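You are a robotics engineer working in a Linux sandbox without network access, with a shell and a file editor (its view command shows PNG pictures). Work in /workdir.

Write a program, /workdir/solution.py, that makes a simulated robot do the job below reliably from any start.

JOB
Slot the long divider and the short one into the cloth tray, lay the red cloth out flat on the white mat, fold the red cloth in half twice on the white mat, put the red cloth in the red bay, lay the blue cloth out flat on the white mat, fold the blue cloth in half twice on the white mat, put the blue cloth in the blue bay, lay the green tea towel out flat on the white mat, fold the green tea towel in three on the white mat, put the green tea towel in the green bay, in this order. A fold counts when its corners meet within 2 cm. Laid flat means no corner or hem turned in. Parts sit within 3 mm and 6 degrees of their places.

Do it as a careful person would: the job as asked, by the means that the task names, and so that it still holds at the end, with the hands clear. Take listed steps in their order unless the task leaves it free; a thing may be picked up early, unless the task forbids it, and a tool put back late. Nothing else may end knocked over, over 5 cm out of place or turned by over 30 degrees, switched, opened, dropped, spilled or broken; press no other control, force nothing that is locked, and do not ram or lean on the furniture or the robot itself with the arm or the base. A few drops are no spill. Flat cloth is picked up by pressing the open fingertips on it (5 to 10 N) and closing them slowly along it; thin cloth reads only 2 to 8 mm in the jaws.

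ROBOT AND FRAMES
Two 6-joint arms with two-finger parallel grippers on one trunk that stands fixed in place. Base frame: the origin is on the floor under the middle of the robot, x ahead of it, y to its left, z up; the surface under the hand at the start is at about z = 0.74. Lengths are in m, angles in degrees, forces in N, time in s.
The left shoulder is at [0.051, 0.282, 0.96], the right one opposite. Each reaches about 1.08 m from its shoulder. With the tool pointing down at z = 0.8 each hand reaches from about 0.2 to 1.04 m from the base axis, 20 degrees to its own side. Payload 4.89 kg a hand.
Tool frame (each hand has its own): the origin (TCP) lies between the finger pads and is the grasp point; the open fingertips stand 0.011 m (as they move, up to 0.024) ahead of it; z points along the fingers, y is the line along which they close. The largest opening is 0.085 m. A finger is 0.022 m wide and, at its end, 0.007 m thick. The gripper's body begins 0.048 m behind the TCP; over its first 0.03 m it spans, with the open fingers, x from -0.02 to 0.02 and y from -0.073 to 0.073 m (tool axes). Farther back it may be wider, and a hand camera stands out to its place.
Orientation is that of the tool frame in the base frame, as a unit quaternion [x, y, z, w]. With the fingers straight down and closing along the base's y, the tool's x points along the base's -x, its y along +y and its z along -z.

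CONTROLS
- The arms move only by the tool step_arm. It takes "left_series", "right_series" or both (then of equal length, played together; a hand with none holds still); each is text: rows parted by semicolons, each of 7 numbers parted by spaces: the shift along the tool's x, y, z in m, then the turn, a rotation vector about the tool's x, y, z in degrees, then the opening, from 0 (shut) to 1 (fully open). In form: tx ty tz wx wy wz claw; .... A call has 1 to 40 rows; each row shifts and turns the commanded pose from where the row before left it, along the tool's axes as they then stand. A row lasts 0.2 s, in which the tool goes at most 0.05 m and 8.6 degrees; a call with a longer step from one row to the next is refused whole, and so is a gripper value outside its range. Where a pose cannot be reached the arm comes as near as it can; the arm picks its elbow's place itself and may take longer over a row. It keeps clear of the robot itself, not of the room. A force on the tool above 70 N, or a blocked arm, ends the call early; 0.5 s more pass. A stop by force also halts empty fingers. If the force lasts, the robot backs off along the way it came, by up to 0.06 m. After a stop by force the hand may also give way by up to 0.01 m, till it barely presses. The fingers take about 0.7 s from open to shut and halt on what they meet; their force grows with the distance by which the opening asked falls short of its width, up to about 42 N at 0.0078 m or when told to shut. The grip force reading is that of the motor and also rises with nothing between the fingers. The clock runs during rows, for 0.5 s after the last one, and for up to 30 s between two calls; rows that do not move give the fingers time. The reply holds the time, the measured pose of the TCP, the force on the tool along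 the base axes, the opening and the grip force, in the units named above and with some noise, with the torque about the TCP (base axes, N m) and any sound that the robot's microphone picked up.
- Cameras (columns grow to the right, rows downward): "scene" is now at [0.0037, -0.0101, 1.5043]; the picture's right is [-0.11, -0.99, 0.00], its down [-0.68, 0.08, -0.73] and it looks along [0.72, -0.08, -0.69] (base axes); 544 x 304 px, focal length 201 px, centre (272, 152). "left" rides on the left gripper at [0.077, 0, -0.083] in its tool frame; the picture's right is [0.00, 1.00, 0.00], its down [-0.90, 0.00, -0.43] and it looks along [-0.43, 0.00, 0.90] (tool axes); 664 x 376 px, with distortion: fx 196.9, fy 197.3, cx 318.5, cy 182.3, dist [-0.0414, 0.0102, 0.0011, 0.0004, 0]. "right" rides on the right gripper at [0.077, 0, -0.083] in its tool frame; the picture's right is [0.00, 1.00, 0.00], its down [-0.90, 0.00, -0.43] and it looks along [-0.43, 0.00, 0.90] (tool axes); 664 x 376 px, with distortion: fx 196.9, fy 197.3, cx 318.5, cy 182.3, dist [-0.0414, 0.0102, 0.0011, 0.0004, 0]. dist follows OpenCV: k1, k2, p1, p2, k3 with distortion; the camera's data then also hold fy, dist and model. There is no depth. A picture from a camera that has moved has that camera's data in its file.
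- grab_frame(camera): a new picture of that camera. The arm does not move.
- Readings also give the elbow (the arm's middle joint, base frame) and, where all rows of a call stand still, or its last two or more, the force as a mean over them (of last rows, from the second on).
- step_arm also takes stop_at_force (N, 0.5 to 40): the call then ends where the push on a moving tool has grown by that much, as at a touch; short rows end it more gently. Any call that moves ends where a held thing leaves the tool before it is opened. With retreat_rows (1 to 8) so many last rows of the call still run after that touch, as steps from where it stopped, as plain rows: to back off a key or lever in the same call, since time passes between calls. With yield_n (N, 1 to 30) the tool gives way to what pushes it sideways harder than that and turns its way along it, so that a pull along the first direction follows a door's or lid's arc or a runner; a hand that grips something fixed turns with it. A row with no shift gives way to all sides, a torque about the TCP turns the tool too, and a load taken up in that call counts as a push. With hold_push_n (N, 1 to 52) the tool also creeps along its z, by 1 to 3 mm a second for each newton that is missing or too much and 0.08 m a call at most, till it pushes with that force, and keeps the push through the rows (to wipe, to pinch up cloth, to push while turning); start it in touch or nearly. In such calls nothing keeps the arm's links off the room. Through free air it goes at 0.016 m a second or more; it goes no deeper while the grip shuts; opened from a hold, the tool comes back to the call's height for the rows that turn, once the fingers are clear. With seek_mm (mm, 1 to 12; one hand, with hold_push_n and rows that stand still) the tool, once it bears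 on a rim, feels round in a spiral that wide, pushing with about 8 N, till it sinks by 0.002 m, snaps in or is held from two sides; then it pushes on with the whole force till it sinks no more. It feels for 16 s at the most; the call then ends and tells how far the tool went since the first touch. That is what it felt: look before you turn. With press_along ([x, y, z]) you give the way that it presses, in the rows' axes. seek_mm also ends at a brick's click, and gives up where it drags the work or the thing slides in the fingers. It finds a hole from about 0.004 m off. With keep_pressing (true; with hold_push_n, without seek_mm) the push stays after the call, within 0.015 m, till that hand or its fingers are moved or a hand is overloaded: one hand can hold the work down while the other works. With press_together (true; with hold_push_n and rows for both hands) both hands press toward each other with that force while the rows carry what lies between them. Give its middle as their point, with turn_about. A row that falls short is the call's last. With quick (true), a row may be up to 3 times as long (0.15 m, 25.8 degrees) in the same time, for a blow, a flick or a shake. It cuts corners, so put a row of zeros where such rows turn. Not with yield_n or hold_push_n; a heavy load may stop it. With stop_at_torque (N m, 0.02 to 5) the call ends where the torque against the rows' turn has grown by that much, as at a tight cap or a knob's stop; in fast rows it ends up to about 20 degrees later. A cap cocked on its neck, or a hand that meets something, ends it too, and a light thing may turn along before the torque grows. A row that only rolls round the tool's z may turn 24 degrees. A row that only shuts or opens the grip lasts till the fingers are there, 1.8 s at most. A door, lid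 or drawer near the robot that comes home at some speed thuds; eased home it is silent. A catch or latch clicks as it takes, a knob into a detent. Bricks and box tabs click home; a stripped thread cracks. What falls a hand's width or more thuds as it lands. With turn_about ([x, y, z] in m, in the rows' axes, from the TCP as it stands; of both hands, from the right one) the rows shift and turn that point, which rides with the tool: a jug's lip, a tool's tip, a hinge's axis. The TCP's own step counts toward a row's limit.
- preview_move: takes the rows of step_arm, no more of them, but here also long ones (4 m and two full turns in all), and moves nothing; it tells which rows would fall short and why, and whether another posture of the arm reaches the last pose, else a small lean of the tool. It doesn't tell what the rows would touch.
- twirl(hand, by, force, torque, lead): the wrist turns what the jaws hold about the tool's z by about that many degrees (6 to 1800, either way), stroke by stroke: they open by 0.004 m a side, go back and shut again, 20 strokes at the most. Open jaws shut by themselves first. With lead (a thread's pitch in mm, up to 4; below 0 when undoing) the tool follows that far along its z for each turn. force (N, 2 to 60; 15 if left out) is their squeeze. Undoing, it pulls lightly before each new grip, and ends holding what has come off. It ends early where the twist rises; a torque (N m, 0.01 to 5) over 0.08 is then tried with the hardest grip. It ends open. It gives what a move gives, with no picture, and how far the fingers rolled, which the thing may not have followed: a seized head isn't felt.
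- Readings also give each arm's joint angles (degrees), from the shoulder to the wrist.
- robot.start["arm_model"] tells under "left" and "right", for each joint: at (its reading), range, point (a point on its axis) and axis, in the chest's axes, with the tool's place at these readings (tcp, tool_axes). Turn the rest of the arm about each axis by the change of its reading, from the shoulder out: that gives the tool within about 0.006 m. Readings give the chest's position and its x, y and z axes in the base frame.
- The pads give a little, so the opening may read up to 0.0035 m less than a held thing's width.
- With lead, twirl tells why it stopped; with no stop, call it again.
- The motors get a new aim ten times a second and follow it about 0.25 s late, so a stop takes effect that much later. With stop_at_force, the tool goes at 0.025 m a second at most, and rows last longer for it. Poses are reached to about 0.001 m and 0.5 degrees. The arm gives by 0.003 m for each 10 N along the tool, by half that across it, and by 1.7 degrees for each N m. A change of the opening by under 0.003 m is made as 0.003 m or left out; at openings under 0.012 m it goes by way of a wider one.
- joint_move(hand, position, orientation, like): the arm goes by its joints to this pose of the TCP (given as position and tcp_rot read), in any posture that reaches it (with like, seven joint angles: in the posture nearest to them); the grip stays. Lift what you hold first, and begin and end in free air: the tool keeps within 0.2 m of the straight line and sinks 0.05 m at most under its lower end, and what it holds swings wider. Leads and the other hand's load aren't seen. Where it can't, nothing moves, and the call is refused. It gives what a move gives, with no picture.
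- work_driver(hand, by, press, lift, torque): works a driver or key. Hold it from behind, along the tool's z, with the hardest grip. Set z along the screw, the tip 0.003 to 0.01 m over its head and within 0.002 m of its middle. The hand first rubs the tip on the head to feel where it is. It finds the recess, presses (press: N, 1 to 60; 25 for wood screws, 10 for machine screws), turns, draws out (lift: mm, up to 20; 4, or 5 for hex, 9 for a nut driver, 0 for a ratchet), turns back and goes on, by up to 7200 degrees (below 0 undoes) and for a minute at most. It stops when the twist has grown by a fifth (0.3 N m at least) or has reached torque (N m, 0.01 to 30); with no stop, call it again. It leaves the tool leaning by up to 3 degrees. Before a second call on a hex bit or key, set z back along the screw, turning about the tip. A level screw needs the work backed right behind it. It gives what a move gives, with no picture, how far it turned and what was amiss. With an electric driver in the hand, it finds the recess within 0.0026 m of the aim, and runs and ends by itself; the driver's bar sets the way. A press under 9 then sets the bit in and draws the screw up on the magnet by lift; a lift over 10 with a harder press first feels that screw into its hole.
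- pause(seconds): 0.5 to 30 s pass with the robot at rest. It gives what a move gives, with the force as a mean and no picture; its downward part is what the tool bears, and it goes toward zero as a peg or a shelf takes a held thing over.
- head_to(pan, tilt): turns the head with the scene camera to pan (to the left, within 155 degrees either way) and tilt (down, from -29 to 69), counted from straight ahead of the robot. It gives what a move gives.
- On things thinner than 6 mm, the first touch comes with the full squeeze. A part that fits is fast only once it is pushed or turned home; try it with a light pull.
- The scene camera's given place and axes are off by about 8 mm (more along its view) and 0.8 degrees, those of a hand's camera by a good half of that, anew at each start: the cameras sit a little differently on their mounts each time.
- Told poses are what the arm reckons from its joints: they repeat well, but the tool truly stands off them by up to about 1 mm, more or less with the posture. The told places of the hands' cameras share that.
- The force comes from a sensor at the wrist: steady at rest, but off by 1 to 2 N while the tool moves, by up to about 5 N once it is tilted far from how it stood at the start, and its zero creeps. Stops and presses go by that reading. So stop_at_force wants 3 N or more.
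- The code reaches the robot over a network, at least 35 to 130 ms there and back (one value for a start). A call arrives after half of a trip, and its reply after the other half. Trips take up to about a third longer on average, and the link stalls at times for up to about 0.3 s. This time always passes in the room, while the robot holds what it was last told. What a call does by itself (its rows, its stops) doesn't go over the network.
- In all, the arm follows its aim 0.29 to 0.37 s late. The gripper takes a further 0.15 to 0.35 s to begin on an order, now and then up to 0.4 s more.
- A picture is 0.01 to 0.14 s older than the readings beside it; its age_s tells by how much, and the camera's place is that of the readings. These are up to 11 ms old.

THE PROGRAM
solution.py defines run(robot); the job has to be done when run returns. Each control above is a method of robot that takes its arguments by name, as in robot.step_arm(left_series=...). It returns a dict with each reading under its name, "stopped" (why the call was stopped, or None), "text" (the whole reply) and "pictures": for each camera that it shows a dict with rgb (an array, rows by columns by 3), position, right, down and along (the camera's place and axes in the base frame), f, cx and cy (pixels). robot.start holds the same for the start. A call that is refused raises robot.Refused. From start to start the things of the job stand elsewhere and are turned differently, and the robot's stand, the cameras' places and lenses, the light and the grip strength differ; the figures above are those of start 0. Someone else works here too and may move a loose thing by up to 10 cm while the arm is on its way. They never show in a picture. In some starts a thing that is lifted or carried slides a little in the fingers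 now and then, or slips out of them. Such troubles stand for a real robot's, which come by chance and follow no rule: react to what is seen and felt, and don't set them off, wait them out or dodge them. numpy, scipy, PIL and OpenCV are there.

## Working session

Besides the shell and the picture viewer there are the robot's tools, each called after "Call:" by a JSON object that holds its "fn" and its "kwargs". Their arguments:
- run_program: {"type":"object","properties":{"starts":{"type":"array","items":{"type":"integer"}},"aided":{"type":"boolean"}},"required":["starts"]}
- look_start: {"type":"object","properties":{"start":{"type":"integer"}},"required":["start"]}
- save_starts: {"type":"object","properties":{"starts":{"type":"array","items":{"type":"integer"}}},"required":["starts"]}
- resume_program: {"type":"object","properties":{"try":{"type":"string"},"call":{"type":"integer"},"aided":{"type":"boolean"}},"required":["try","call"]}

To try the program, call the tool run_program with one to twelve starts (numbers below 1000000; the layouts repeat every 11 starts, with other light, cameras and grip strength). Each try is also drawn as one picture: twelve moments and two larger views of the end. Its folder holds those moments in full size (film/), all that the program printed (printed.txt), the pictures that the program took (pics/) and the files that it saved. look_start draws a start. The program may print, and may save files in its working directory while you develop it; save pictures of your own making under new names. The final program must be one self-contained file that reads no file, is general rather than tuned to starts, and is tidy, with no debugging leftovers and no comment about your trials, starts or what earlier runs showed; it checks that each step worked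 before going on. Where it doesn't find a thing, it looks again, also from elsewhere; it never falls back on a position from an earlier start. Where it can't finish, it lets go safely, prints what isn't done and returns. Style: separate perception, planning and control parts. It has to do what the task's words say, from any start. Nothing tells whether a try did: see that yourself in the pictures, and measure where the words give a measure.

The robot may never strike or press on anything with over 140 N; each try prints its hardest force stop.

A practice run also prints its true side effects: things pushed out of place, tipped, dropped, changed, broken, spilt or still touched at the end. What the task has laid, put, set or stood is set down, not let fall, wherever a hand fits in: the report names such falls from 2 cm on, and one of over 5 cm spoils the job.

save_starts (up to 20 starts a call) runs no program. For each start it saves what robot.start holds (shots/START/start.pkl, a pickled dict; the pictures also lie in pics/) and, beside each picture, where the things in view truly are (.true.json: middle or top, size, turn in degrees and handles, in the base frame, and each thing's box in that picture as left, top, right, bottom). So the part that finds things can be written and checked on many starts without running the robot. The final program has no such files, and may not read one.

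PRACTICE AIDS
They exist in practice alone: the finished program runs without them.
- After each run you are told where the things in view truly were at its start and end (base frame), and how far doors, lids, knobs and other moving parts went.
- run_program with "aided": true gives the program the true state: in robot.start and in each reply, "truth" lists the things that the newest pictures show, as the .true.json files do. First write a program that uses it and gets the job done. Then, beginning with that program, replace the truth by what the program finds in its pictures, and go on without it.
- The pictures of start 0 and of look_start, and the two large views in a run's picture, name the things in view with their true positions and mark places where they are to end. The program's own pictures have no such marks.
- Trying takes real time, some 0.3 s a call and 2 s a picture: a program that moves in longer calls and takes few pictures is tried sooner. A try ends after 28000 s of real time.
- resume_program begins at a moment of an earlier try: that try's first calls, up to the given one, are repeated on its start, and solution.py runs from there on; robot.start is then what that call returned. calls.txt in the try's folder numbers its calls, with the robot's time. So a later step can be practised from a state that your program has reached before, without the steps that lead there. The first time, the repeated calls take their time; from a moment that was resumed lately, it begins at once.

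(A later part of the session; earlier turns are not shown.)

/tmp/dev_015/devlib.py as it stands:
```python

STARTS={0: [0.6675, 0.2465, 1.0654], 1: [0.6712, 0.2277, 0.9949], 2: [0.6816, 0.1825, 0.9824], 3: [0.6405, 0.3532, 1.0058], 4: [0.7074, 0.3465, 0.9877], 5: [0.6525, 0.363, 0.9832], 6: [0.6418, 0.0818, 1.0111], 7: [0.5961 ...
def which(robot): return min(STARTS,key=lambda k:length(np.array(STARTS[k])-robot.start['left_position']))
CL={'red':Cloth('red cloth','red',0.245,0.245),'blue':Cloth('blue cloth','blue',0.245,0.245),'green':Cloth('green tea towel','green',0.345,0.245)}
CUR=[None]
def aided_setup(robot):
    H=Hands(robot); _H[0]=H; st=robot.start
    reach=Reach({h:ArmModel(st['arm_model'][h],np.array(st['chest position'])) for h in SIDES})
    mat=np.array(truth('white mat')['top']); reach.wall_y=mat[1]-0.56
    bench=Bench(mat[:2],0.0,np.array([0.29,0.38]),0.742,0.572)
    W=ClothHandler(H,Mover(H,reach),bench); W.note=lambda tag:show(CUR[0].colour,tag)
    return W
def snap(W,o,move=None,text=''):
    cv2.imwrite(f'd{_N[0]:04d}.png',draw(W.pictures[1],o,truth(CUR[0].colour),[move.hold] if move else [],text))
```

```bash
cd /workdir; cat dev/p3c_rim.py dev/p3d_strategy.py
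```

```text
# --- Cloth taken by its faces at the table's edge -----------------------------------

STROKE = 0.028                          # how far loosely closed fingers stroke along a hem to its corner
SCOOP_CLAW, STROKE_CLAW, SLIP_CLAW = 0.5, 0.06, 0.23


@dataclass
class Clasp:
    """How a hand takes cloth by its faces: the fingers swung left by splay in its plane, the camera to one side."""
    side: str
    splay: float
    camera: float

    def attitude(self, yaw, pitch):
        """For cloth that runs from the fingers along yaw and down by pitch."""
        return turn(UP, yaw) @ swung((90 - pitch, 0)) @ turn([1, 0, 0], self.splay) @ tool_down(self.camera)

    def pose(self, tip, yaw, pitch, claw=0.0):
        """The pose in which the tip of the lower finger is at this place."""
        R = self.attitude(yaw, pitch)
        return Pose(tip - finger_reach(claw) * R[:, 2] + np.sign(R[2, 1]) * claw * MAX_OPENING / 2 * R[:, 1], R)


@dataclass
class EdgeMove:
    """The hands' poses that bring the lower fingers under a jutting end, scoop it up, stroke it, carry it, land it and slip off it."""
    approach: list
    scoop: list
    stroke: list
    course: list
    landing: list
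    slip: list

    @classmethod
    def of(cls, tracks):
        poses = [dict(zip(tracks, both)) for both in zip(*tracks.values())]
        return cls(poses[:4], poses[4:6], poses[6:9], poses[9:-4], poses[-4:-2], poses[-2:])


class EdgePlanner:
    """Plans folds, turns and the way into a bay for cloth whose near end juts out over the table's edge."""

    # Ways of a hand: how far ahead and how high as shares of its whole run, and the share of its whole swing.
    # The early swing bends the hem up, so that it lies flat once it is turned over.
    ARC = ((0.0, 0.01, 0.35), (0.01, 0.01, 0.7), (0.06, 0.14, 0.7), (0.2, 0.276, 0.7), (0.42, 0.386, 0.7), (0.6, 0.368, 0.75),
           (0.8, 0.248, 0.9), (0.94, 0.1, 0.98))
    LOOP = ((0.07, 0.2, 0.25), (0.07, 0.55, 0.5), (-0.05, 0.85, 0.6), (-0.2, 0.85, 0.65), (-0.2, 0.53, 0.65), (0.05, 0.52, 0.7),
            (0.35, 0.48, 0.8), (0.6, 0.27, 0.9), (0.85, 0.06, 1.0))

    def __init__(self, reach, bench):
        self.reach, self.bench = reach, bench

    def can_take(self, side, poses):
        """Whether the arm can take all these poses with nothing but its fingers near the table."""
        for pose in poses:
            posture = self.reach.arms[side].posture(pose)
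            x, _, z = posture.balls[5:-1].T
            room = np.hypot(np.maximum(self.bench.edge_x - x, 0), np.maximum(z - TABLE_Z, 0)) - posture.radii[5:-1]
            if room.min() < 0.002 or not self.reach.fits(side, pose):
                return False
        return True

    def scooping(self, clasp, end, yaw, stroke=0.0):
        """(pitch, place of the shut fingertips, poses) for scooping up the end at this place after a stroke to the left, or None.

        The lower finger rises close to the table and draws back a little, for it would push a hem over if it went ahead.
        """
        for pitch in range(10, 45, 5):
            x = self.bench.edge_x - 0.002 - 0.011 * abs(clasp.attitude(yaw, pitch)[0, 0])
            poses = [clasp.pose(np.array([x - back, end[1] - stroke, TABLE_Z + up]), yaw, pitch + steeper, SCOOP_CLAW)
                     for back, up, steeper in ((0.03, 0.09, 25), (0.045, 0.02, 0), (0.04, -0.028, 0), (0.0, -0.028, 0),
                                               (0.002, -0.008, 0), (0.002, 0.001, 0))]
            poses += [clasp.pose(np.array([x - 0.002, end[1] - aside, TABLE_Z + up]), yaw, pitch, claw)
                      for aside, up, claw in ((stroke, 0.001, STROKE_CLAW), (0.0, 0.001, STROKE_CLAW), (0.0, 0.003, 0.0))]
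            if self.can_take(clasp.side, poses):
                return pitch, np.array([x - 0.002, end[1]]), poses
        return None

    def carrying(self, side, near, far, way, least, stroke):
        """(cost, poses) for one hand to scoop up a place of the near end and lay it on another, pitched by least or more."""
        yaw, ahead, z = bearing(far - near), unit(far - near), self.bench.mat_z
        for splay in range(-45, 46, 15):
            clasp = Clasp(side, splay, 90 if side == "right" else -90)

            def steepest(place, up, most):
                for pitch in np.arange(most, min(most, least) - 1, -5):
                    R = clasp.attitude(yaw, pitch)
                    low = 0.007 + 0.011 * abs(R[2, 0]) + 0.014 * abs(R[2, 1]) * (pitch > 90)
                    pose = clasp.pose(at_height(place, z + max(up, low)), yaw, pitch)
                    if self.can_take(side, [pose]):
                        return pitch, pose
                return None

            if scoop := self.scooping(clasp, near, yaw, stroke):
                low, start, poses = scoop
                run = far - near - (start - near) * 2
                if (landed := steepest(start + run, 0.0, 125)) and (off := steepest(far + 0.019 * ahead, 0.0, landed[0])):
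                    swing = max(landed[0], 105) - low
                    course = [steepest(start + share * run, 0.008 + up * length(run), low + swung * swing) for share, up, swung in way]
                    away = self.reach.lean(side, off[1].raised(0.06))
                    if all(course) and away:
                        yield (((low - 10) / 20) ** 2 + ((125 - landed[0]) / 25) ** 2 + (splay / 45) ** 2,
                               poses + [pose for _, pose in course + [landed, off]] + [away])

    def taking_over(self, corners, middle, along, way, least, stroke):
        """The EdgeMove with which both hands lay the near hem round this middle and along this direction, or None."""
        near, half = (corners[0] + corners[1]) / 2, (corners[1] - corners[0]) / 2
        span = length(half) - 0.018
        options = itertools.product(*(self.carrying(side, near - left * span * unit(half), middle - left * span * unit(along),
                                                    way, least, left * stroke) for side, left in zip(SIDES, (1, -1))))
        for (_, left), (_, right) in sorted(options, key=lambda both: both[0][0] + both[1][0]):
            if all(self.reach.apart(dict(zip(SIDES, both))) > 0.022 for both in zip(left, right)):
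                return EdgeMove.of({"left": left, "right": right})
        return None

    def folding_over(self, corners, bare, stroke):
        """The EdgeMove that lays the near end of a cloth down this far from its far end, or None."""
        middle = (corners[2] + corners[3]) / 2 - bare * unit(corners[2] + corners[3] - corners[0] - corners[1])
        moves = (self.taking_over(corners, middle, corners[2] - corners[3], self.ARC, 85, share * stroke) for share in (1, 0.5, 0))
        return next(filter(None, moves), None)

    def following(self, move, drifts):
        """A fold whose landing follows the far corners, left and right, by their drifts, as far as the arms can."""
        drifts = np.clip(np.c_[drifts[:, 0], np.full(2, drifts[:, 1].mean()), np.zeros(2)], -0.018, 0.018)
        for share in (1, 0.5):
            ending = [{side: poses[side].shifted(share * drift) for side, drift in zip(SIDES, drifts)} for poses in move.landing + move.slip]
            if all(self.can_take(side, [poses[side] for poses in ending[:-1]]) for side in SIDES) and min(map(self.reach.apart, ending)) > 0.02:
                return replace(move, landing=ending[:2], slip=ending[2:])
        return move

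    def turning_over(self, corners, centre):
        """The EdgeMove that lifts a cloth by its near hem and draws it, upside down, up over the table's edge; or None."""
        ahead, depth = heading(self.bench.yaw)[:2], side_lengths(corners)[[1, 3]].mean()
        middle = centre + max(0.115, depth + self.bench.edge_x + 0.01 - centre[0]) * ahead
        return self.taking_over(corners, middle, -left_of(ahead), self.LOOP, 55, STROKE)

    def laying_in(self, clasp, end, yaw, pitch, hang, drag):
        """The poses that let cloth which hangs from the fingers touch down and draw it out flat up to this end."""
        way = [(hang + drag - 0.008, hang + PLATE_HEIGHT + 0.02), (hang + drag - 0.008, hang + 0.004)]
        way += [(hang * (share - 0.35 * min(share, 1 - share)) + drag * share ** 2, hang * share) for share in (0.7, 0.35)]
        poses = [clasp.pose(end + run * heading(yaw) + height * UP, yaw, pitch) for run, height in way + [(0.0, 0.018)]]
        poses += [poses[-1].backed(0.03), poses[-1].backed(0.04).raised(0.06)]
        return [self.reach.lean(clasp.side, pose, 0.006) or pose for pose in poses[:2]] + poses[2:]

    def into_bay(self, corners, aside, bay, draws):
        """The EdgeMove that takes a cloth, held this far left of its middle, to a bay, or None.

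        draws gives, for each bearing in which it may come to run from the fingers, how far it is dragged there.
        """
        near_left, near_right, far_right, far_left = corners
        middle, run = (near_left + near_right) / 2, (far_left + far_right - near_left - near_right) / 2
        near, yaw, options = middle + aside * left_of(unit(run)), bearing(run), []
        for splay, camera in itertools.product(range(-45, 46, 15), (-90, 90)):
            clasp = Clasp("right", splay, camera)
            if scoop := self.scooping(clasp, near, yaw):
                options += [(((scoop[0] - 10) / 25) ** 2 + (splay / 45) ** 2 + ((pitch - 60) / 25) ** 2 + rank, clasp, scoop, draw, pitch)
                            for pitch in (60, 70, 80, 90) for rank, draw in enumerate(draws)]
        for _, clasp, (low, start, poses), draw, pitch in sorted(options, key=lambda option: option[0]):
            hang = length(run) - length(start - near)
            lying = bay @ Pose(np.zeros(3), turn(UP, draw))
            fall = self.laying_in(clasp, lying @ [length(run) / 2 - hang + 0.008, aside, 0], bearing(lying.R[:, 0]), pitch, hang, draws[draw])
            rise = [clasp.pose(at_height(start + ahead * run, TABLE_Z + up), yaw, tilt) for ahead, up, tilt in
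                    ((0.08, 0.35 * hang, low + 15), (0.3, 0.9 * hang, 60), (0.45, hang + PLATE_HEIGHT + 0.025, 65))]
            if self.can_take("right", rise + fall):
                idle = {"left": self.reach.rest_pose("left")}
                way = self.reach.way(dict(idle, right=rise[-1]), {"right": fall[0]}, 0.02)
                if way:
                    return EdgeMove.of({"right": poses + rise + [point["right"] for point in way] + fall[1:]})
        return None


# --- Spreading -----------------------------------------------------------------------

NEARLY_FLAT, FLAT = 0.78, 0.93      # shares of a cloth's area that its outline covers
HEM_DRAWS = {0: 0.0, 25: 0.7, -25: 0.7, -90: 0.9, 90: 1.0, 180: 1.0}
CORNER_DRAWS = {-90: 0.0, -60: 0.3, -120: 0.3, 90: 0.5, 0: 0.8}


@dataclass
class Turnover:
    """A cloth is taken by the faces of the hem that looks this way, and is laid out upside down."""
    facing: np.ndarray


@dataclass
class Outcome:
    """What came of a lift: whether something held the cloth back, where it was let go, and whether a hand held several layers."""
    snagged: bool = False
    set_down: tuple = ()
    layered: bool = False


class Spreading:
    """Chooses, round by round, what is done next to a cloth that does not yet lie flat in its place."""

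    def __init__(self, planner, cloth, chance):
        self.planner, self.cloth, self.chance = planner, cloth, chance
        self.history = []       # how open the cloth lay in each round
        self.stale = 0          # rounds since it last lay more open
        self.set_down = []      # where the hands last let go of it
        self.missed = []        # where pinches have caught nothing since then
        self.layered = False    # whether a hand then held several layers
        self.snags = 0          # lifts in a row in which something held it back
        self.remedies = 0       # how many remedies were tried on its flaws since they last grew less
        self.flawed = np.inf    # the summed depth of those flaws
        self.shifts = 0

    def lifted(self, move, outcome):
        self.snags = self.snags + 1 if outcome.snagged else 0
        if outcome.set_down:
            self.set_down, self.layered = outcome.set_down, outcome.layered
            self.missed, self.remedies, self.flawed, self.shifts = [], 0, np.inf, 0
        else:
            self.missed += move.hold.places

    def next_step(self, outline, others):
        """A Move, Turnover, Comb or Slide, or None if the cloth lies flat on the mat; others are the things to keep clear of."""
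        cloth, planner, openness = self.cloth, self.planner, self.cloth.openness(outline)
        self.stale = 0 if openness > max(self.history[-3:], default=0.0) + 0.03 else self.stale + 1
        self.history.append(openness)
        corners = outline.quad()
        askew, centre = planner.askew(corners, cloth), planner.place_for(cloth)
        if openness < NEARLY_FLAT:
            return self.lift(outline, others)
        if abs(askew) > 30 and not cloth.square:
            return planner.shifting(corners, centre, askew) or self.lift(outline, others)
        leeway = np.interp(sum(past > FLAT - 0.03 for past in self.history), [10, 28], [0, 0.005])
        flaws = find_flaws(outline, cloth.size, leeway)
        if flaws or openness < FLAT - 4 * leeway:
            return self.remedy(outline, flaws) or self.lift(outline, others)
        if planner.bench.on_mat(outline.points, 0.002 + 0.003 * self.shifts).all():
            return None
        self.shifts += 1
        return self.shifts < 4 and planner.shifting(corners, centre, askew) or self.lift(outline, others)

    def remedy(self, outline, flaws):
        """The next way to undo the deepest flaw that pinches no new crease into the cloth, or None."""
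        flawed = sum(flaw.depth for flaw in flaws)
        if flawed < self.flawed - 0.012:
            self.remedies, self.flawed = 0, flawed
        for remedy in (self.turnover, self.overhang, self.turnover, self.comb, self.turnover)[self.remedies:] if flaws else ():
            self.remedies += 1
            if step := remedy(outline, sorted(flaws, key=lambda flaw: -flaw.depth)):
                return step
        return None

    def turnover(self, outline, flaws):
        """The Turnover by the soundest hem that lets the deepest flaw trail over the table's edge, or None."""
        corners, options = outline.quad(), []
        for side, end in zip(corners, np.roll(corners, -1, axis=0)):
            facing = -left_of(unit(end - side))
            spin = abs(wrap(bearing(facing) - 180))
            leads = [unit(flaw.at - outline.centre) @ facing for flaw in flaws]
            held = max(flaw.depth * (lead > 0.3) for flaw, lead in zip(flaws, leads))
            if leads[0] < -0.3 and held < 0.026 and (self.cloth.square or spin < 115):
                options.append((held / 0.015 + spin / 180, Turnover(facing)))
        return min(options, key=lambda option: option[0])[1] if options else None

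    def overhang(self, outline, flaws):
        return self.planner.overhanging(outline.quad(), self.cloth, flaws[0])

    def comb(self, outline, flaws):
        return self.planner.combing(outline, flaws[0])

    def holds(self, outline, others):
        """The holds worth trying; the longer the cloth has not opened, the more chance has a say in their promise."""
        cloth, openness = self.cloth, self.history[-1]
        heaped = openness < 0.33 or not self.planner.bench.on_mat(outline.centre, 0.02)
        pinch = DEEP_PINCH if len(self.missed) > 1 else HEM_PINCH
        if self.layered and self.stale and not self.missed and self.chance.random() < 0.5:
            pinch = TOP_PINCH
        holds = corner_holds(outline, cloth, 1.0 if heaped else 0.02 * (1 + self.stale * (openness < NEARLY_FLAT)))
        holds += hem_holds(outline, cloth, pinch) if self.set_down or not heaped else []
        for hold in holds:
            def among(places):
                return [any(length(place - other) < 0.04 for other in places) for place in hold.places]

            hold.promise *= 0.15 ** all(among(self.set_down)) * 0.5 ** sum(among(self.missed))
            room = min(length(place - other.nearest(place)) for place in hold.places for other in others)
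            hold.promise *= np.interp(room, [0.0, 0.03, 0.055], [0.002, 0.02, 1.0])
            hold.promise *= 0.5 if openness > NEARLY_FLAT and hold.drop > cloth.size[1] else 1.0
            hold.promise *= np.exp(self.chance.normal(0, 0.1 + 0.1 * min(self.stale, 8)))
        return sorted(holds, key=lambda hold: -hold.promise)

    def courses(self, hold, outline):
        draws = HEM_DRAWS if hold.kind == "hem" else CORNER_DRAWS
        return list(self.planner.laying(hold, outline.centre, self.planner.place_for(self.cloth), draws))

    def tug(self, outline):
        """The Move that frees a cloth by a vertex near the robot and lays it out anew, or None."""
        planner, centre = self.planner, self.planner.place_for(self.cloth)
        holds = sorted(corner_holds(outline, self.cloth, 1.0), key=lambda hold: self.chance.normal(hold.middle[0], 0.01 * self.snags))
        return next(filter(None, (planner.fit(hold, list(planner.tugging(hold, outline.centre, centre, CORNER_DRAWS)))
                                  for hold in holds)), None)

    def lift(self, outline, others):
        """The Move that promises most for lifting the cloth and laying it out anew."""
        if self.snags >= 2 and (move := self.tug(outline)):
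            return move
        best, worth = None, 0.0
        for hold in self.holds(outline, others):
            if hold.promise <= worth:
                break
            move = self.planner.fit(hold, self.courses(hold, outline))
            if move and hold.promise * np.exp(-0.3 * move.cost) > worth:
                best, worth = move, hold.promise * np.exp(-0.3 * move.cost)
        if best is None:
            raise Setback(f"no hold on the {self.cloth.name} is within reach")
        return best
```

```bash
cd /workdir; cat dev/p3b_cloth.py dev/p2b_cloth.py
```

```text
# --- Holds on cloth ------------------------------------------------------------------

LAYER = 0.001           # the thickness of one layer of cloth
ONE_PLY = 0.0029        # a ridge of a single layer reads less than this in the jaws


@dataclass
class Shape:
    """How a cloth lies: its size (long, short), the layers at its thinner end, and by how much it may stand over that size."""
    size: tuple
    layers: int
    over: float
    lopsided: bool = False      # whether its other end is thicker

    @property
    def jut(self):
        """How far its thinner end can stand out over the table's edge before it droops."""
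        return (0.018, 0.022, 0.027, 0.028)[self.layers - 1]

    def fits(self, outline, leeway=0.0):
        return lies_as(outline, self.size, self.over + leeway)


@dataclass
class Fold:
    """The end of a cloth that faces this bearing, if any is given, is laid over till so much stays bare, and gives it this shape."""
    facing: float | None
    bare: float
    shape: Shape


@dataclass
class Cloth:
    name: str
    colour: str
    size: tuple
    folds: tuple

    @property
    def flat(self):
        return Shape(self.size, 1, 0.02)

    @property
    def folded(self):
        return self.folds[-1].shape

    @property
    def square(self):
        return self.size[0] == self.size[1]

    def openness(self, outline):
        return outline.area / (self.size[0] * self.size[1])


HALVED_TWICE = (Fold(None, 0.005, Shape((0.245, 0.1225), 2, 0.008)), Fold(-90, 0.007, Shape((0.1225, 0.1225), 4, 0.009)))
IN_THREE = (Fold(90, 0.125, Shape((0.245, 0.23), 1, 0.014, True)), Fold(0, 0.005, Shape((0.245, 0.115), 3, 0.014)))
CLOTHS = (Cloth("red cloth", "red", (0.245, 0.245), HALVED_TWICE), Cloth("blue cloth", "blue", (0.245, 0.245), HALVED_TWICE),
          Cloth("green tea towel", "green", (0.345, 0.245), IN_THREE))


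@dataclass
class Pinch:
    """How cloth is pinched up: how far inside its edge, from what opening, sliding how far inwards, pressing how hard."""
    inset: float
    claw: float
    slide: float
    press: float


HEM_PINCH = Pinch(0.015, 0.45, 0.015, 7.0)
TOP_PINCH = Pinch(0.03, 0.3, 0.0, 2.5)          # takes only the upper of two layers
DEEP_PINCH = Pinch(0.028, 0.55, 0.0, 8.0)
CORNER_PINCH = Pinch(0.026, 0.45, 0.0, 6.0)
STACK_PINCH = Pinch(0.032, 0.5, 0.0, 10.0)


@dataclass
class Hold:
    """One or two places by which to lift a cloth, so that it hangs by drop and can be drawn down towards outward."""
    kind: str
    places: tuple
    outward: np.ndarray
    drop: float
    pinch: Pinch
    promise: float = 1.0

    @property
    def ridge(self):
        return self.outward if self.kind == "corner" else left_of(self.outward)

    @property
    def middle(self):
        return np.mean(self.places, axis=0)


def edge_hold(outline, first, last, cloth, pinch):
    """The Hold by both ends of a stretch of the outline, promising by how straight that is; None if it cannot be a hem."""
    edge = outline.stretch(first, last)
    span, inward = length(edge[-1] - edge[0]), left_of(unit(edge[-1] - edge[0]))
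    depths = (edge - edge[0]) @ inward
    if span < 0.12 or len(edge) * 0.001 > 1.35 * span or abs(depths).max() > 0.045:
        return None
    places = []
    for run in (edge[14:60], edge[:-14][::-1][:46]):
        roomy = outline.covers(run + (pinch.inset + 0.02) * inward)
        places.append(run[np.argmax(roomy) if roomy.any() else -1] + pinch.inset * inward)
    drop = cloth.size[span > cloth.size[1] + 0.015] - pinch.inset
    return Hold("hem", tuple(places), -inward, drop, pinch, np.interp(-depths.min(), [0.01, 0.04], [1, 0.15]))


def hem_holds(outline, cloth, pinch):
    """Holds by two vertices that may be neighbouring corners, or by one and a place along its hem."""
    def like_hem(span, hem):
        return np.interp(span / hem, [0.5, 0.8, 0.98, 1.05], [0.25, 1, 1, 0.03])

    vertices, (long, short), holds = outline.vertices(), cloth.size, []
    for a, b in itertools.permutations(vertices, 2):
        hold, span = edge_hold(outline, a.index, b.index, cloth, pinch), length(b.at - a.at)
        if hold:
            fits = max(0.8 * like_hem(span, short), like_hem(span, long) * (cloth.square or span > short + 0.005))
            hold.promise *= a.likeness * b.likeness * fits
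            holds.append(hold)
    for vertex, ends in itertools.product(vertices, ((0, 185), (-185, 0))):
        hold = edge_hold(outline, vertex.index + ends[0], vertex.index + ends[1], cloth, pinch)
        if hold:
            hold.promise *= 0.2 * vertex.likeness
            holds.append(hold)
    return holds


def corner_holds(outline, cloth, promise):
    """Holds with one hand by a vertex; the cloth then hangs out to its opposite corner."""
    cells, holds = outline.inner(0.001), []
    for vertex in outline.vertices():
        outward = unit(vertex.at - cells[np.linalg.norm(cells - vertex.at, axis=1) < 0.04].mean(axis=0))
        holds.append(Hold("corner", (vertex.at - CORNER_PINCH.inset * outward,), outward, np.hypot(*cloth.size) - 0.03,
                          CORNER_PINCH, promise * vertex.likeness))
    return holds


def end_to_fold(outline):
    """The way in which that hem of a flat square faces whose opposite hem lies out best; little turning is preferred."""
    box = near_side_first(outline.box())
    worth = np.roll(side_lengths(outline.tips(box)), 2) - [0.0, 0.004, 0.005, 0.004]
    return -left_of(unit(np.roll(box, -1, axis=0) - box)[np.argmax(worth)])


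def lies_in_bay(outline, cloth, bay, leeway):
    """Whether a cloth lies folded between the walls of its bay."""
    x, y, _ = abs(bay.inverse() @ np.c_[outline.points, np.zeros(len(outline.points))]).max(axis=0)
    return x < TRAY_HALF / 2 + 0.004 and y < TRAY_HALF / (1 + cloth.square) + 0.004 and cloth.folded.fits(outline, leeway + 0.006)

# --- Cloth ---------------------------------------------------------------------------

FREE_ROWS = 195     # a hand's picture shows no part of its own open gripper above this row


def unhidden(picture):
    """Where a hand's picture is not covered by its own black gripper."""
    bright = cv2.GaussianBlur(picture.rgb.max(axis=2), (0, 0), 1.0)
    tinted = np.maximum.reduce([colour_score(picture.rgb, c) for c in ("red", "green", "blue")]) > 1
    hidden = (bright < 110) & ~tinted
    hidden[:FREE_ROWS] = False
    hidden = cv2.morphologyEx(hidden.astype(np.uint8), cv2.MORPH_OPEN, np.ones((5, 5), np.uint8))
    return cv2.dilate(hidden, np.ones((7, 7), np.uint8)) == 0


def beside_shut_jaws(picture):
    """Where a hand's picture is not covered by its shut gripper, even if deep shadows lie round it."""
    rows, columns = np.indices(picture.rgb.shape[:2])
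    return rows < np.interp(abs(columns - picture.centre[0]), [45, 60, 240], [FREE_ROWS - 10, 240, 370])


def colour_map(pictures, colour, points, clear=unhidden):
    """The colour's score at these points, the least of the pictures that show one, and whether any does."""
    scores = [np.where(p.sample(clear(p), points) > 0.99, p.sample(colour_score(p.rgb, colour), points), np.inf)
              for p in pictures]
    score = np.min(scores, axis=0)
    return np.where(np.isfinite(score), score, 0.0), np.isfinite(score)


@dataclass
class Vertex:
    """A place where an outline turns left, by so many degrees."""
    index: int
    at: np.ndarray
    turn: float

    @property
    def likeness(self):
        """From 0 to 1, how likely it is one of the cloth's own corners."""
        return float(np.interp(self.turn, [30, 45, 70, 110], [0.1, 0.3, 0.8, 1.0]))


class Outline:
    """The outline of a cloth seen from above, as points 1 mm apart that run anticlockwise."""

    def __init__(self, mask, grid, whole):
        self.mask, self.grid, self.whole = mask, grid, whole
        contour = max(cv2.findContours(mask.astype(np.uint8), cv2.RETR_EXTERNAL, cv2.CHAIN_APPROX_NONE)[0], key=len)
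        points = ndimage.gaussian_filter1d(grid.to_world(contour[:, 0]), 1.5, axis=0, mode="wrap")
        if cv2.contourArea(points.astype(np.float32), oriented=True) < 0:
            points = points[::-1]
        points = np.vstack([points, points[:1]])
        run = np.r_[0, np.cumsum(np.linalg.norm(np.diff(points, axis=0), axis=1))]
        marks = np.arange(0, run[-1], 0.001)
        self.points = np.stack([np.interp(marks, run, points[:, k]) for k in (0, 1)], -1)
        self.area = float(mask.sum()) * grid.cell ** 2
        self.centre = grid.to_world(np.argwhere(mask).mean(axis=0)[::-1])

    def point(self, index):
        return self.points[index % len(self.points)]

    def stretch(self, first, last):
        """The points from one index to another, going round."""
        return self.point(first + np.arange((last - first) % len(self.points) + 1))

    def nearest(self, xy):
        return self.points[np.argmin(np.linalg.norm(self.points - xy, axis=1))]

    def covers(self, xy):
        return self.grid.pick(self.mask, xy)

    def inner(self, depth):
        """Places 4 mm apart that lie at least this deep inside, or else the deepest."""
        deep = ndimage.distance_transform_edt(self.mask)[::4, ::4] * self.grid.cell
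        return self.grid.to_world(4 * np.argwhere(deep >= min(depth, deep.max()))[:, ::-1])

    def vertices(self):
        def turning(step):
            ahead, behind = ((way * (np.roll(self.points, -way * step, axis=0) - self.points)) @ [1, 1j] for way in (1, -1))
            return np.angle(ahead / behind, deg=True)

        wide = turning(22)
        sharp = wide + 0.5 * turning(9)
        peaks = (sharp == ndimage.maximum_filter1d(sharp, 41, mode="wrap")) & (wide > 28)
        return [Vertex(int(k), self.points[k], float(wide[k])) for k in np.flatnonzero(peaks)]

    def box(self):
        """The corners, anticlockwise, of the smallest rectangle round the outline."""
        corners = cv2.boxPoints(cv2.minAreaRect(self.points.astype(np.float32) * 1000)).astype(float) / 1000
        return corners if left_of(corners[1] - corners[0]) @ (corners[2] - corners[1]) > 0 else corners[::-1]

    def tips(self, box):
        """The points that come nearest to the corners of this box round the outline."""
        along = unit(np.roll(box, -1, axis=0) - box)
        return self.points[np.argmax(self.points @ (np.roll(along, 1, axis=0) - along).T, axis=0)]

    def quad(self):
        """The four corners, anticlockwise, of the straight-sided shape that fits the outline best."""
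        corners = self.box()
        for _ in range(2):
            along = unit(np.roll(corners, -1, axis=0) - corners)
            nearest = np.argmin([abs((self.points - c) @ left_of(u)) for c, u in zip(corners, along)], axis=0)
            lines = []
            for k in range(4):
                part = self.points[nearest == k]
                part = part[len(part) // 10:] if len(part) > 10 else corners[[k, (k + 1) % 4]]
                fit = cv2.fitLine((part * 1000).astype(np.float32), cv2.DIST_HUBER, 0, 0.01, 0.01)[:, 0].astype(float)
                lines.append((fit[2:] / 1000, fit[:2] if abs(fit[:2] @ along[k]) > 0.9 else along[k]))
            corners = np.array([p + u * ((q - p) @ left_of(v)) / (u @ left_of(v))
                                for (p, u), (q, v) in zip(lines[-1:] + lines[:-1], lines)])
        return corners


def find_outline(pictures, colour, near, z, shun=None):
    """The largest patch of this colour around a place, leaving out the places that shun tells; None if there is none."""
    grid = Grid(near, 0.3, 0.001)
    score, seen = colour_map(pictures, colour, grid.points(z))
    mask = score > 1
    if shun is not None:
        mask &= ~shun(grid.points(z))
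    mask = cv2.morphologyEx(mask.astype(np.uint8), cv2.MORPH_CLOSE, np.ones((3, 3), np.uint8))
    labels, count = ndimage.label(ndimage.binary_fill_holes(mask))
    if count == 0:
        return None
    index = np.arange(1, count + 1)
    areas = ndimage.sum(mask, labels, index) * grid.cell ** 2
    away = np.linalg.norm(np.array(ndimage.center_of_mass(labels > 0, labels, index)) - grid.count / 2, axis=1) * grid.cell
    best = int(np.argmax(areas * np.exp(-(away / 0.2) ** 2)))
    if areas[best] < 0.003:
        return None
    mask = labels == best + 1
    seen[[0, -1]] = seen[:, [0, -1]] = False
    rim = cv2.dilate(mask.astype(np.uint8), np.ones((5, 5), np.uint8)) > 0
    return Outline(mask, grid, whole=(rim & ~mask & ~seen).sum() < 25)


def side_lengths(corners):
    return np.linalg.norm(np.roll(corners, -1, axis=0) - corners, axis=1)


def long_side_first(corners):
    return np.roll(corners, -int(side_lengths(corners) @ [1, -1, 1, -1] < 0), axis=0)


def facing_first(corners, direction):
    """The corners, anticlockwise, beginning with the side that faces this way."""
    sides = unit(np.roll(corners, -1, axis=0) - corners)
    return np.roll(corners, -int(np.argmax(sides @ left_of(direction))), axis=0)


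def near_side_first(corners):
    """The corners in the order near left, near right, far right, far left."""
    return facing_first(corners, heading(180))


def undrooped(corners, depths):
    """The corners, near side first, of a cloth whose left and right sides are this long, as if its near end did not droop."""
    corners = near_side_first(corners)
    far = corners[[3, 2]]
    return np.vstack([far + unit(corners[:2] - far) * depths[:, None], corners[2:]])


def corner_near(pictures, colour, corners, k, z, clear=unhidden):
    """Where the two hems meet as they run close by one of these rough corners; the rough one if it is not in view."""
    place, hems = corners[k], unit(corners[[k - 1, k - 3]] - corners[k])
    along, across = np.meshgrid(np.arange(0.008, 0.026, 0.003), np.arange(-0.0195, 0.02, 0.001))
    for hem, inward in [hems, hems[::-1]] * 3:
        flat = place + along[..., None] * hem + across[..., None] * inward
        score, seen = colour_map(pictures, colour, np.dstack([flat, np.full_like(along, z)]), clear)
        if not seen.all():
            return corners[k]
        place = place + inward * np.median(0.02 - 0.001 * (score > 1).sum(axis=0))
    return place if length(place - corners[k]) < 0.03 else corners[k]


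def as_scooped(pictures, colour, corners, z):
    """Undrooped corners as seen from close by; fingers that scoop up a drooping hem get back a little of what it seems to lack."""
    seen = np.array([corner_near(pictures, colour, corners, k, z) for k in range(4)])
    seen[:2, 0] = corners[:2, 0] + 0.78 * np.clip(seen[:2, 0] - corners[:2, 0], -0.005, 0.02)
    return seen


def long_bearing(corners):
    a, b, c, d = long_side_first(corners)
    return bearing(b - a + c - d)


@dataclass
class Flaw:
    """A place where a nearly flat cloth falls short of its rectangle by depth: a corner or hem is turned in, or pleated."""
    kind: str
    at: np.ndarray
    outward: np.ndarray
    depth: float


def find_flaws(outline, size, leeway=0.0):
    """The flaws of a cloth that should lie as a rectangle of this size (long, short)."""
    box, full, flaws = long_side_first(outline.box()), np.tile(size, 2), []
    along, tips = unit(np.roll(box, -1, axis=0) - box), outline.tips(box)
    sides = along * full[:, None]
    misses = box.mean(axis=0) + (np.roll(sides, 1, axis=0) - sides) / 2 - tips
    short = full - side_lengths(tips) > 0.02 + leeway
    for k, (tip, miss) in enumerate(zip(tips, misses)):
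        if any(short[side] and length(miss) > 0.7 * length(misses[other]) for side, other in ((k - 1, k - 1), (k, k - 3))):
            flaws.append(Flaw("corner", tip, unit(miss), length(miss)))
        marks = np.linspace(tip, tips[k - 3], 13)[2:-2]
        dents = [length(mark - outline.nearest(mark)) * (not outline.covers(mark)) for mark in marks]
        if max(dents) > 0.008 + leeway:
            flaws.append(Flaw("hem", outline.nearest(marks[np.argmax(dents)]), -left_of(along[k]), max(dents)))
    return flaws


def lies_as(outline, size, over):
    """Whether a cloth fills a rectangle of this size (long, short) into its corners and nothing sticks out by more than over."""
    box = long_side_first(outline.box())
    excess, notches = side_lengths(box)[:2] - size, sorted(length(corner - outline.nearest(corner)) for corner in box)
    return -0.02 < excess.min() and excess.max() < over and sum(notches[2:]) < 0.005 + 2 * over and outline.area > 0.86 * np.prod(size)
```

```bash
cd /workdir; cat dev/devlib.py dev/dbg.py dev/xc.py
```

```text
import os
CL={c.colour:c for c in CLOTHS}
CUR=[CLOTHS[0]]; STAGE=['']; VAR={}; CAP=[1e9]
RNG=np.random.default_rng(int.from_bytes(os.urandom(4),'little'))
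def pick(*a): return a[int(RNG.integers(len(a)))]
class TimeUp(Exception): pass
def around(cls,name,before=None,after=None):
    f=getattr(cls,name)
    def g(self,*a,**k):
        if before: before(self,*a,**k)
        r=f(self,*a,**k)
        if after: after(self,r,*a,**k)
        return r
    setattr(cls,name,g)
def resumed(robot,src,waiting=None):
    import glob
    H=Hands(robot); _H[0]=H; st=robot.start
    reach=Reach({h:ArmModel(st['arm_model'][h],np.array(st['chest position'])) for h in SIDES})
    for s in SIDES: H.mount[s]=Pose(*pickle.load(open(sorted(glob.glob(f'/workdir/runs/{src}/g*_{s}.pkl'))[-1],'rb'))['mount'])
    my=[-.08,-.13,-.18,-.08,-.03,-.08,-.28,-.08,-.03,-.38,-.08][int(src.split('start')[1])%11]
    reach.wall_y=my-0.56; bench=Bench(np.array([0.74,my]),0.0,np.array([0.29,0.38]),0.742,0.572); M=Mover(H,reach)
    W=ClothHandler(H,M,bench,Tray(M,bench))
    if waiting: W.waiting=[CL[c] for c in waiting]
    return W
_SEEN=[None,None]
def picture(W,o,text,marks=(),lines=(),half=0.22):
    g=Grid(o.centre,half,0.001); pic=W.pictures[-1]; im=pic.sample(pic.rgb,g.points(0.745)); im=(255*(np.clip(im,0,255)/255)**0.75).astype(np.uint8)[...,::-1].copy()
    P=lambda q:tuple(int(v) for v in g.to_pixels(q)); t=truth(CUR[0].name)
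    cv2.polylines(im,[g.to_pixels(o.points).astype(np.int32)],True,(0,255,255),1)
    if t:
        for q in t['own_corners']: cv2.circle(im,P(q),3,(0,255,0),-1)
    for q in marks: cv2.circle(im,P(q),9,(255,200,0),2)
    for a,b in lines: cv2.arrowedLine(im,P(a),P(b),(255,255,255),2,tipLength=0.15)
    text=f"{_N[0]} {t['lies_open'] if t else ''}/{CUR[0].openness(o):.2f} {text}"
    cv2.putText(im,text,(3,im.shape[0]-8),0,0.75,(0,0,0),4); cv2.putText(im,text,(3,im.shape[0]-8),0,0.75,(255,255,255),2)
    cv2.imwrite(f'd{_N[0]:04d}.png',im)
def mm(v): return np.round(np.asarray(v)*1000).astype(int).tolist()
def gaps():
    t=truth(CUR[0].name)
    if not t: return ''
    c=np.array(t['own_corners']); return f"true {mm(side_lengths(c))} z {mm(c[:,2]-0.742)} top {mm(t['top_z']-0.742)}"
def _found(W,o,cloth,layers=1):
    _SEEN[:]=[W,o]; CUR[0]=cloth; t=truth(cloth.name); ev('view',colour=cloth.colour,area=cloth.openness(o),points=o.points[::3],stage=STAGE[0],var=dict(VAR),layers=layers)
    log('  VIEW',cloth.colour,t and t['lies_open'],f'{cloth.openness(o):.2f}','at',mm(o.centre-W.bench.mat),'box',mm(side_lengths(long_side_first(o.box()))[:2]),'n',mm(sum(sorted(length(c-o.nearest(c)) for c in o.box())[2:])),round(wrap(long_bearing(o.box()),180)),gaps(),f'T{time.time()-_T0:.0f}')
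    picture(W,o,'')
    if layers>1 and cloth.square: corners_log(o,f'L{layers}')
    elif layers>1: towel_log(o,'L3')
    if time.time()-_T0>CAP[0]: raise TimeUp
around(ClothHandler,'find',after=_found)
_tp=[0]
def sspin(s):
    ps=[next(iter(q.values())) for q in s.path]; return sum(wrap(bearing(b.R[:,0])-bearing(a.R[:,0])) for a,b in zip(ps,ps[1:]))
def _planned(S,step,o,others):
    W=_SEEN[0]; fl=find_flaws(o,S.cloth.size) if S.history[-1]>NEARLY_FLAT else []; ft=[(f.kind[0],round(bearing(f.outward)),mm(f.depth)) for f in fl]; dt=f'{time.process_time()-_tp[0]:.1f}s'
    if isinstance(step,Move):
        h=step.hold; sp=step.course.fall[-1].spin; dr=round(bearing(step.course.fall[-1].middle-step.course.fall[-2].middle)); flip=abs(wrap(bearing(h.outward)+sp-dr))>90
        pn={0.015:'',0.03:'top',0.028:'deep',0.026:''}[h.pinch.inset]
        text=f"{h.kind[0]}{pn} {h.promise:.2f} d{dr}{'F'*int(flip)} s{sp:.0f}"; picture(W,o,text,h.places)
        ev('plan',what='lift',kind=h.kind,places=h.places,pinch=pn,draw=dr,spin=sp,flip=flip,var=dict(VAR),flaws=ft,colour=S.cloth.colour)
        log('  PLAN lift',text,'cost',round(step.cost,2),'span',mm(step.rig.span),'pitch',[round(length(yaw_and_tilt(p.R)[1])) for p in step.rig.spots.values()],VAR,'stale',S.stale,ft,dt)
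    elif isinstance(step,Comb):
        a=step.spots[step.sweeper].p; picture(W,o,'comb',[step.spots[other_side(step.sweeper)].p],[(a,a+step.stroke)])
        ev('plan',what='comb',flaws=ft,dir=round(bearing(step.stroke)),colour=S.cloth.colour); log('  PLAN comb',round(bearing(step.stroke)),ft,dt)
    elif isinstance(step,Slide):
        ps=[next(iter(q.values())) for q in step.path]; spin=sspin(step)
        what='overhang' if min(p.p[0] for p in ps[1:])<min(ps[-1].p[0],ps[0].p[0])-0.03 else 'shift'
        picture(W,o,f'{what} {spin:.0f}',[p.p for p in step.path[0].values()]); ev('plan',what=what,flaws=ft,spin=spin,colour=S.cloth.colour); log('  PLAN',what,round(spin),ft,dt)
    elif isinstance(step,Turnover):
        picture(W,o,'over',[o.centre+0.1*step.facing]); ev('plan',what='over',flaws=ft,facing=step.facing,colour=S.cloth.colour); log('  PLAN over',round(bearing(step.facing)),ft,dt)
    else: picture(W,o,'FLAT'); ev('flat',colour=S.cloth.colour); log('  FLAT',S.cloth.colour,len(S.history),ft)
around(Spreading,'next_step',lambda *a:_tp.__setitem__(0,time.process_time()),_planned)
def _pinched(K,ok,move,pin=None):
    ev('pinch',ok=ok,kind=move.hold.kind); log('    pinch',move.hold.kind,{s[0]:round(K.hands.opening(s)*1000,1) for s in move.rig.spots},'' if ok else 'MISSED')
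around(ClothHands,'pinch',after=_pinched)
around(ClothHands,'stretch',after=lambda K,rig,move,widest:log('    stretch',mm([move.rig.span,rig.span,widest.span]),{s[0]:round(K.hands.opening(s)*1000,1) for s in SIDES}))
around(ClothHands,'follow',after=lambda K,r,path,speed:(r and K.holding(path[0])) or log('    LOST',{s[0]:round(K.hands.opening(s)*1000,1) for s in path[0]}))
def _course(tag):
    def f(K,move,pin=None):
        W,o=_SEEN; last=move.course.fall[-1]
        log('  PLAN',tag if not pin else 'part',move.hold.kind,list(move.rig.spots),'cost',round(move.cost,2),'pitch',[round(length(yaw_and_tilt(p.R)[1])) for p in move.rig.spots.values()],'end',last.middle,round(last.spin))
        ev('plan',what=tag if not pin else 'part',colour=CUR[0].colour)
        if tag=='fold' or pin: picture(W,o,tag if not pin else 'part',list(move.hold.places)+[p.p for p in (pin or {}).values()],[(move.hold.middle,last.middle)])
    return f
around(ClothHands,'part',_course('part'))
def corners_log(o,tag):
    t=truth(CUR[0].name)
    if not t or not o: return
    c=np.array(t['own_corners']); d=c[:,None]-c[None]; D2=np.linalg.norm(d[...,:2],axis=2); D3=np.linalg.norm(d,axis=2); q=o.box(); s=''
    for p in c:
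        j=np.argmin(np.linalg.norm(q-p[:2],axis=1)); u=unit(q[(j+1)%4]-q[j]); v=unit(q[j-1]-q[j])
        if abs(u[0])<0.7: u,v=v,u
        s+=f' [{(p[:2]-q[j])@u*1000:.0f} {(p[:2]-q[j])@v*1000:.0f} z{1000*(p[2]-0.742):.0f}]'
    m=D2<0.11; log('  RES',tag,CUR[0].colour,_N[0],'max2',mm(D2[m].max()),'max3',mm(D3[m].max()),s,'box',mm(side_lengths(long_side_first(q))[:2]))
def towel_log(o,tag):
    t=truth(CUR[0].name)
    if not t or not o: return
    c=np.array(t['own_corners']); q=long_side_first(o.box()); s=''
    for p in c:
        j=np.argmin(np.linalg.norm(q-p[:2],axis=1)); u=unit(q[(j+1)%4]-q[j]); v=unit(q[j-1]-q[j])
        if j%2==0: u,v=v,u
        s+=f' [{(p[:2]-q[j])@u*1000:.0f} {(p[:2]-q[j])@v*1000:.0f} z{1000*(p[2]-0.742):.0f}]'
    log('  RES',tag,'green',_N[0],'sides',mm(side_lengths(c[:,:2])),s,'box',mm(side_lengths(q)[:2]))
_HELD=[None]
def _holding(K,r,sides,*a):
    if _HELD[0]=='armed': _HELD[0]=[round(K.hands.opening(s)*1000,1) for s in sides]
around(ClothHands,'holding',after=_holding)
def _scoop(K,ok,move,layers,*a):
    log('  SCOOP',layers,_HELD[0],'ok' if ok else 'MISSED'); ev('scoop',ok=ok,layers=layers,held=_HELD[0],colour=CUR[0].colour,rows=len(move.course),var=dict(VAR),stage=STAGE[0])
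def _scoop0(K,move,layers,*a):
    _HELD[0]='armed'
    log('  PLAN edge',{s[0]:(round(float(np.degrees(np.arcsin(-p.R[2,2])))),round(bearing(p.R[:,2]))) for s,p in move.scoop[-1].items()},'end',{s[0]:(p.p,round(float(np.degrees(np.arccos(-p.R[2,2])))),round(bearing(p.R[:,2]))) for s,p in move.landing[-1].items()})
around(ClothHands,'scoop',_scoop0,_scoop)
around(ClothHands,'slide',lambda K,s:log('  PLAN slide',list(s.path[0]),round(sspin(s)),mm(s.end)))
def _bay(W,o,cloth):
    ev('bay',colour=cloth.colour,var=dict(VAR)); b=W.tray.bay(cloth.colour); t=truth('cloth tray')
    if o: picture(W,o,'bay'); log('  BAY',cloth.colour,lies_in_bay(o,cloth,b,W.leeway),'at',mm(o.centre-b.p[:2]),'box',mm(side_lengths(long_side_first(o.box()))[:2]),round(wrap(long_bearing(o.box()),90)),f'area {o.area/np.prod(cloth.folded.size):.2f}',gaps(),'tray err',t and mm(W.tray.pose.p[:2]-t['centre'][:2]))
    else: log('  BAY none')
    (corners_log if cloth.square else towel_log)(o,'bay')
around(ClothHandler,'look_into_bay',after=_bay)
def _sb(self,*a): Exception.__init__(self,*a); log('  SETBACK',*a)
Setback.__init__=_sb
def _drift(W,d,cloth,corners,layers):
    t=truth(cloth.name); s=''
    if t:
        c=np.array(t['own_corners'])[:,:2]; s=[mm(c[np.argmin(np.linalg.norm(c-corners[k],axis=1))]-corners[k]) for k in(3,2)]
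    log('  DRIFT',mm(d),'true',s); ev('drift',colour=cloth.colour,d=d,corners=corners,stage=STAGE[0])
around(ClothHandler,'drifts',after=_drift)
around(EdgePlanner,'following',after=lambda E,m,move,d:log('  FOLLOW',[mm(m.landing[-1][s].p-move.landing[-1][s].p)[:2] for s in SIDES]))
around(ClothHandler,'present',lambda W,c,o,sh,facing,*a:log('  PRESENT',round(bearing(facing)),a),lambda W,r,*a:log('  PRESENTED',None if r is None else mm(r-[W.bench.edge_x,W.bench.mat[1]])))
around(ClothHandler,'put_away',after=lambda W,r,c:log('  DONE',c.colour,W.rounds,f'T{time.time()-_T0:.0f}'))
around(DividerHandler,'slot',after=lambda P,r,D:log('  DONE',D.name,truth(D.name) and (truth(D.name)['centre'],truth(D.name)['yaw']),f'T{time.time()-_T0:.0f}'))
def _stage(name):
    def f(W,cloth,outline=None,shape=None,*a,**k):
        STAGE[0]=name+(str(cloth.folds.index(a[0])+1) if name=='fold' else str(shape.layers) if name=='smooth' else '')
    return f
for _n,_t in(('spread','spread'),('fold_once','fold'),('stow','stow')): around(ClothHandler,_n,_stage(_t))
_run0=run
def run(robot):
    try: _run0(robot)
    except Exception: log(traceback.format_exc())
    log('real',time.time()-_T0)
around(Spreading,'tug',after=lambda S,m,o:log('  TUG',m and (m.hold.places,list(m.rig.spots),[mm(s.middle) for s in m.course.rise])))

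# ---- development only ----
import time, pickle, traceback
np.set_printoptions(precision=3,suppress=True,linewidth=200)
_LOG=[None]; _N=[0]; _T0=time.time(); _H=[None]
def log(*a):
    if _LOG[0] is None: _LOG[0]=open('log.txt','w')
    print(*a,file=_LOG[0],flush=True)
_call0=Hands.call
_ARMS={}
def _gap(H):
    if not _ARMS: _ARMS.update({h:ArmModel(H.robot.start['arm_model'][h],np.array(H.robot.start['chest position'])) for h in SIDES})
    a,b=(_ARMS[h].posture(H.pose(h)) for h in SIDES); d=np.linalg.norm(a.balls[:,None]-b.balls[None],axis=2)-a.radii[:,None]-b.radii[None]
    return f"GAP {d.min():.3f} {tuple(int(i) for i in np.unravel_index(d.argmin(),d.shape))}" if d.min()<0.04 else ''
_EV=[None]
def ev(name_,**k):
    if _EV[0] is None: _EV[0]=open('events.pkl','wb')
    pickle.dump(dict(k,ev=name_,n=_N[0],poses={h:(p.p,p.R) for h,p in _H[0].poses().items()},open={h:_H[0].opening(h) for h in SIDES},truth=_H[0].state.get('truth')),_EV[0]); _EV[0].flush()
def _call(self,control,**k):
    _H[0]=self
    t=time.time(); c=self.state['clock']; r=_call0(self,control,**k); _N[0]+=1
    s=self.state
    extra=[l for l in r['text'].split('\n') if not l.startswith(('clock','left_','right_','chest','head','left joints','right joints','taken','hardest','stops so'))]
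    log(f"[{_N[0]}] {control} {k.get('camera','')} {time.time()-t:.0f}s t={s['clock']}",
        *[f"{h[0]}:{np.array(s[h+'_position'])} o={s[h+'_opening']} F={s[h+'_force']}" for h in SIDES if h+'_series' in k],' | '.join(extra)[:230],_gap(self))
    if control=='grab_frame':
        d=dict(r['pictures'][k['camera']]); rgb=d.pop('rgb')
        cv2.imwrite(f"g{_N[0]:04d}_{k['camera']}.png",rgb[...,::-1])
        m=self.mount.get(k['camera'])
        pickle.dump(dict(cam=d,truth=r.get('truth'),mount=None if m is None else (m.p,m.R),state={a:b for a,b in s.items() if a.startswith(SIDES)}),open(f"g{_N[0]:04d}_{k['camera']}.pkl",'wb'))
    return r
Hands.call=_call
def truth(name):
    for t in _H[0].state.get('truth') or []:
        if t['name'].startswith(name) and 'bay' not in t['name'].replace(name,'') and 'gun' not in t['name']: return t
def show(name,tag=''):
    t=truth(name); ev(tag,colour=name)
    if t is None: return
    c=np.array(t['own_corners']); log('    *',tag,name,'open',t['lies_open'],c.tolist(),'sides',np.linalg.norm(c-np.roll(c,-1,0),axis=1),'top',t['top_z'])
    return c
CAP[0]=5100
```

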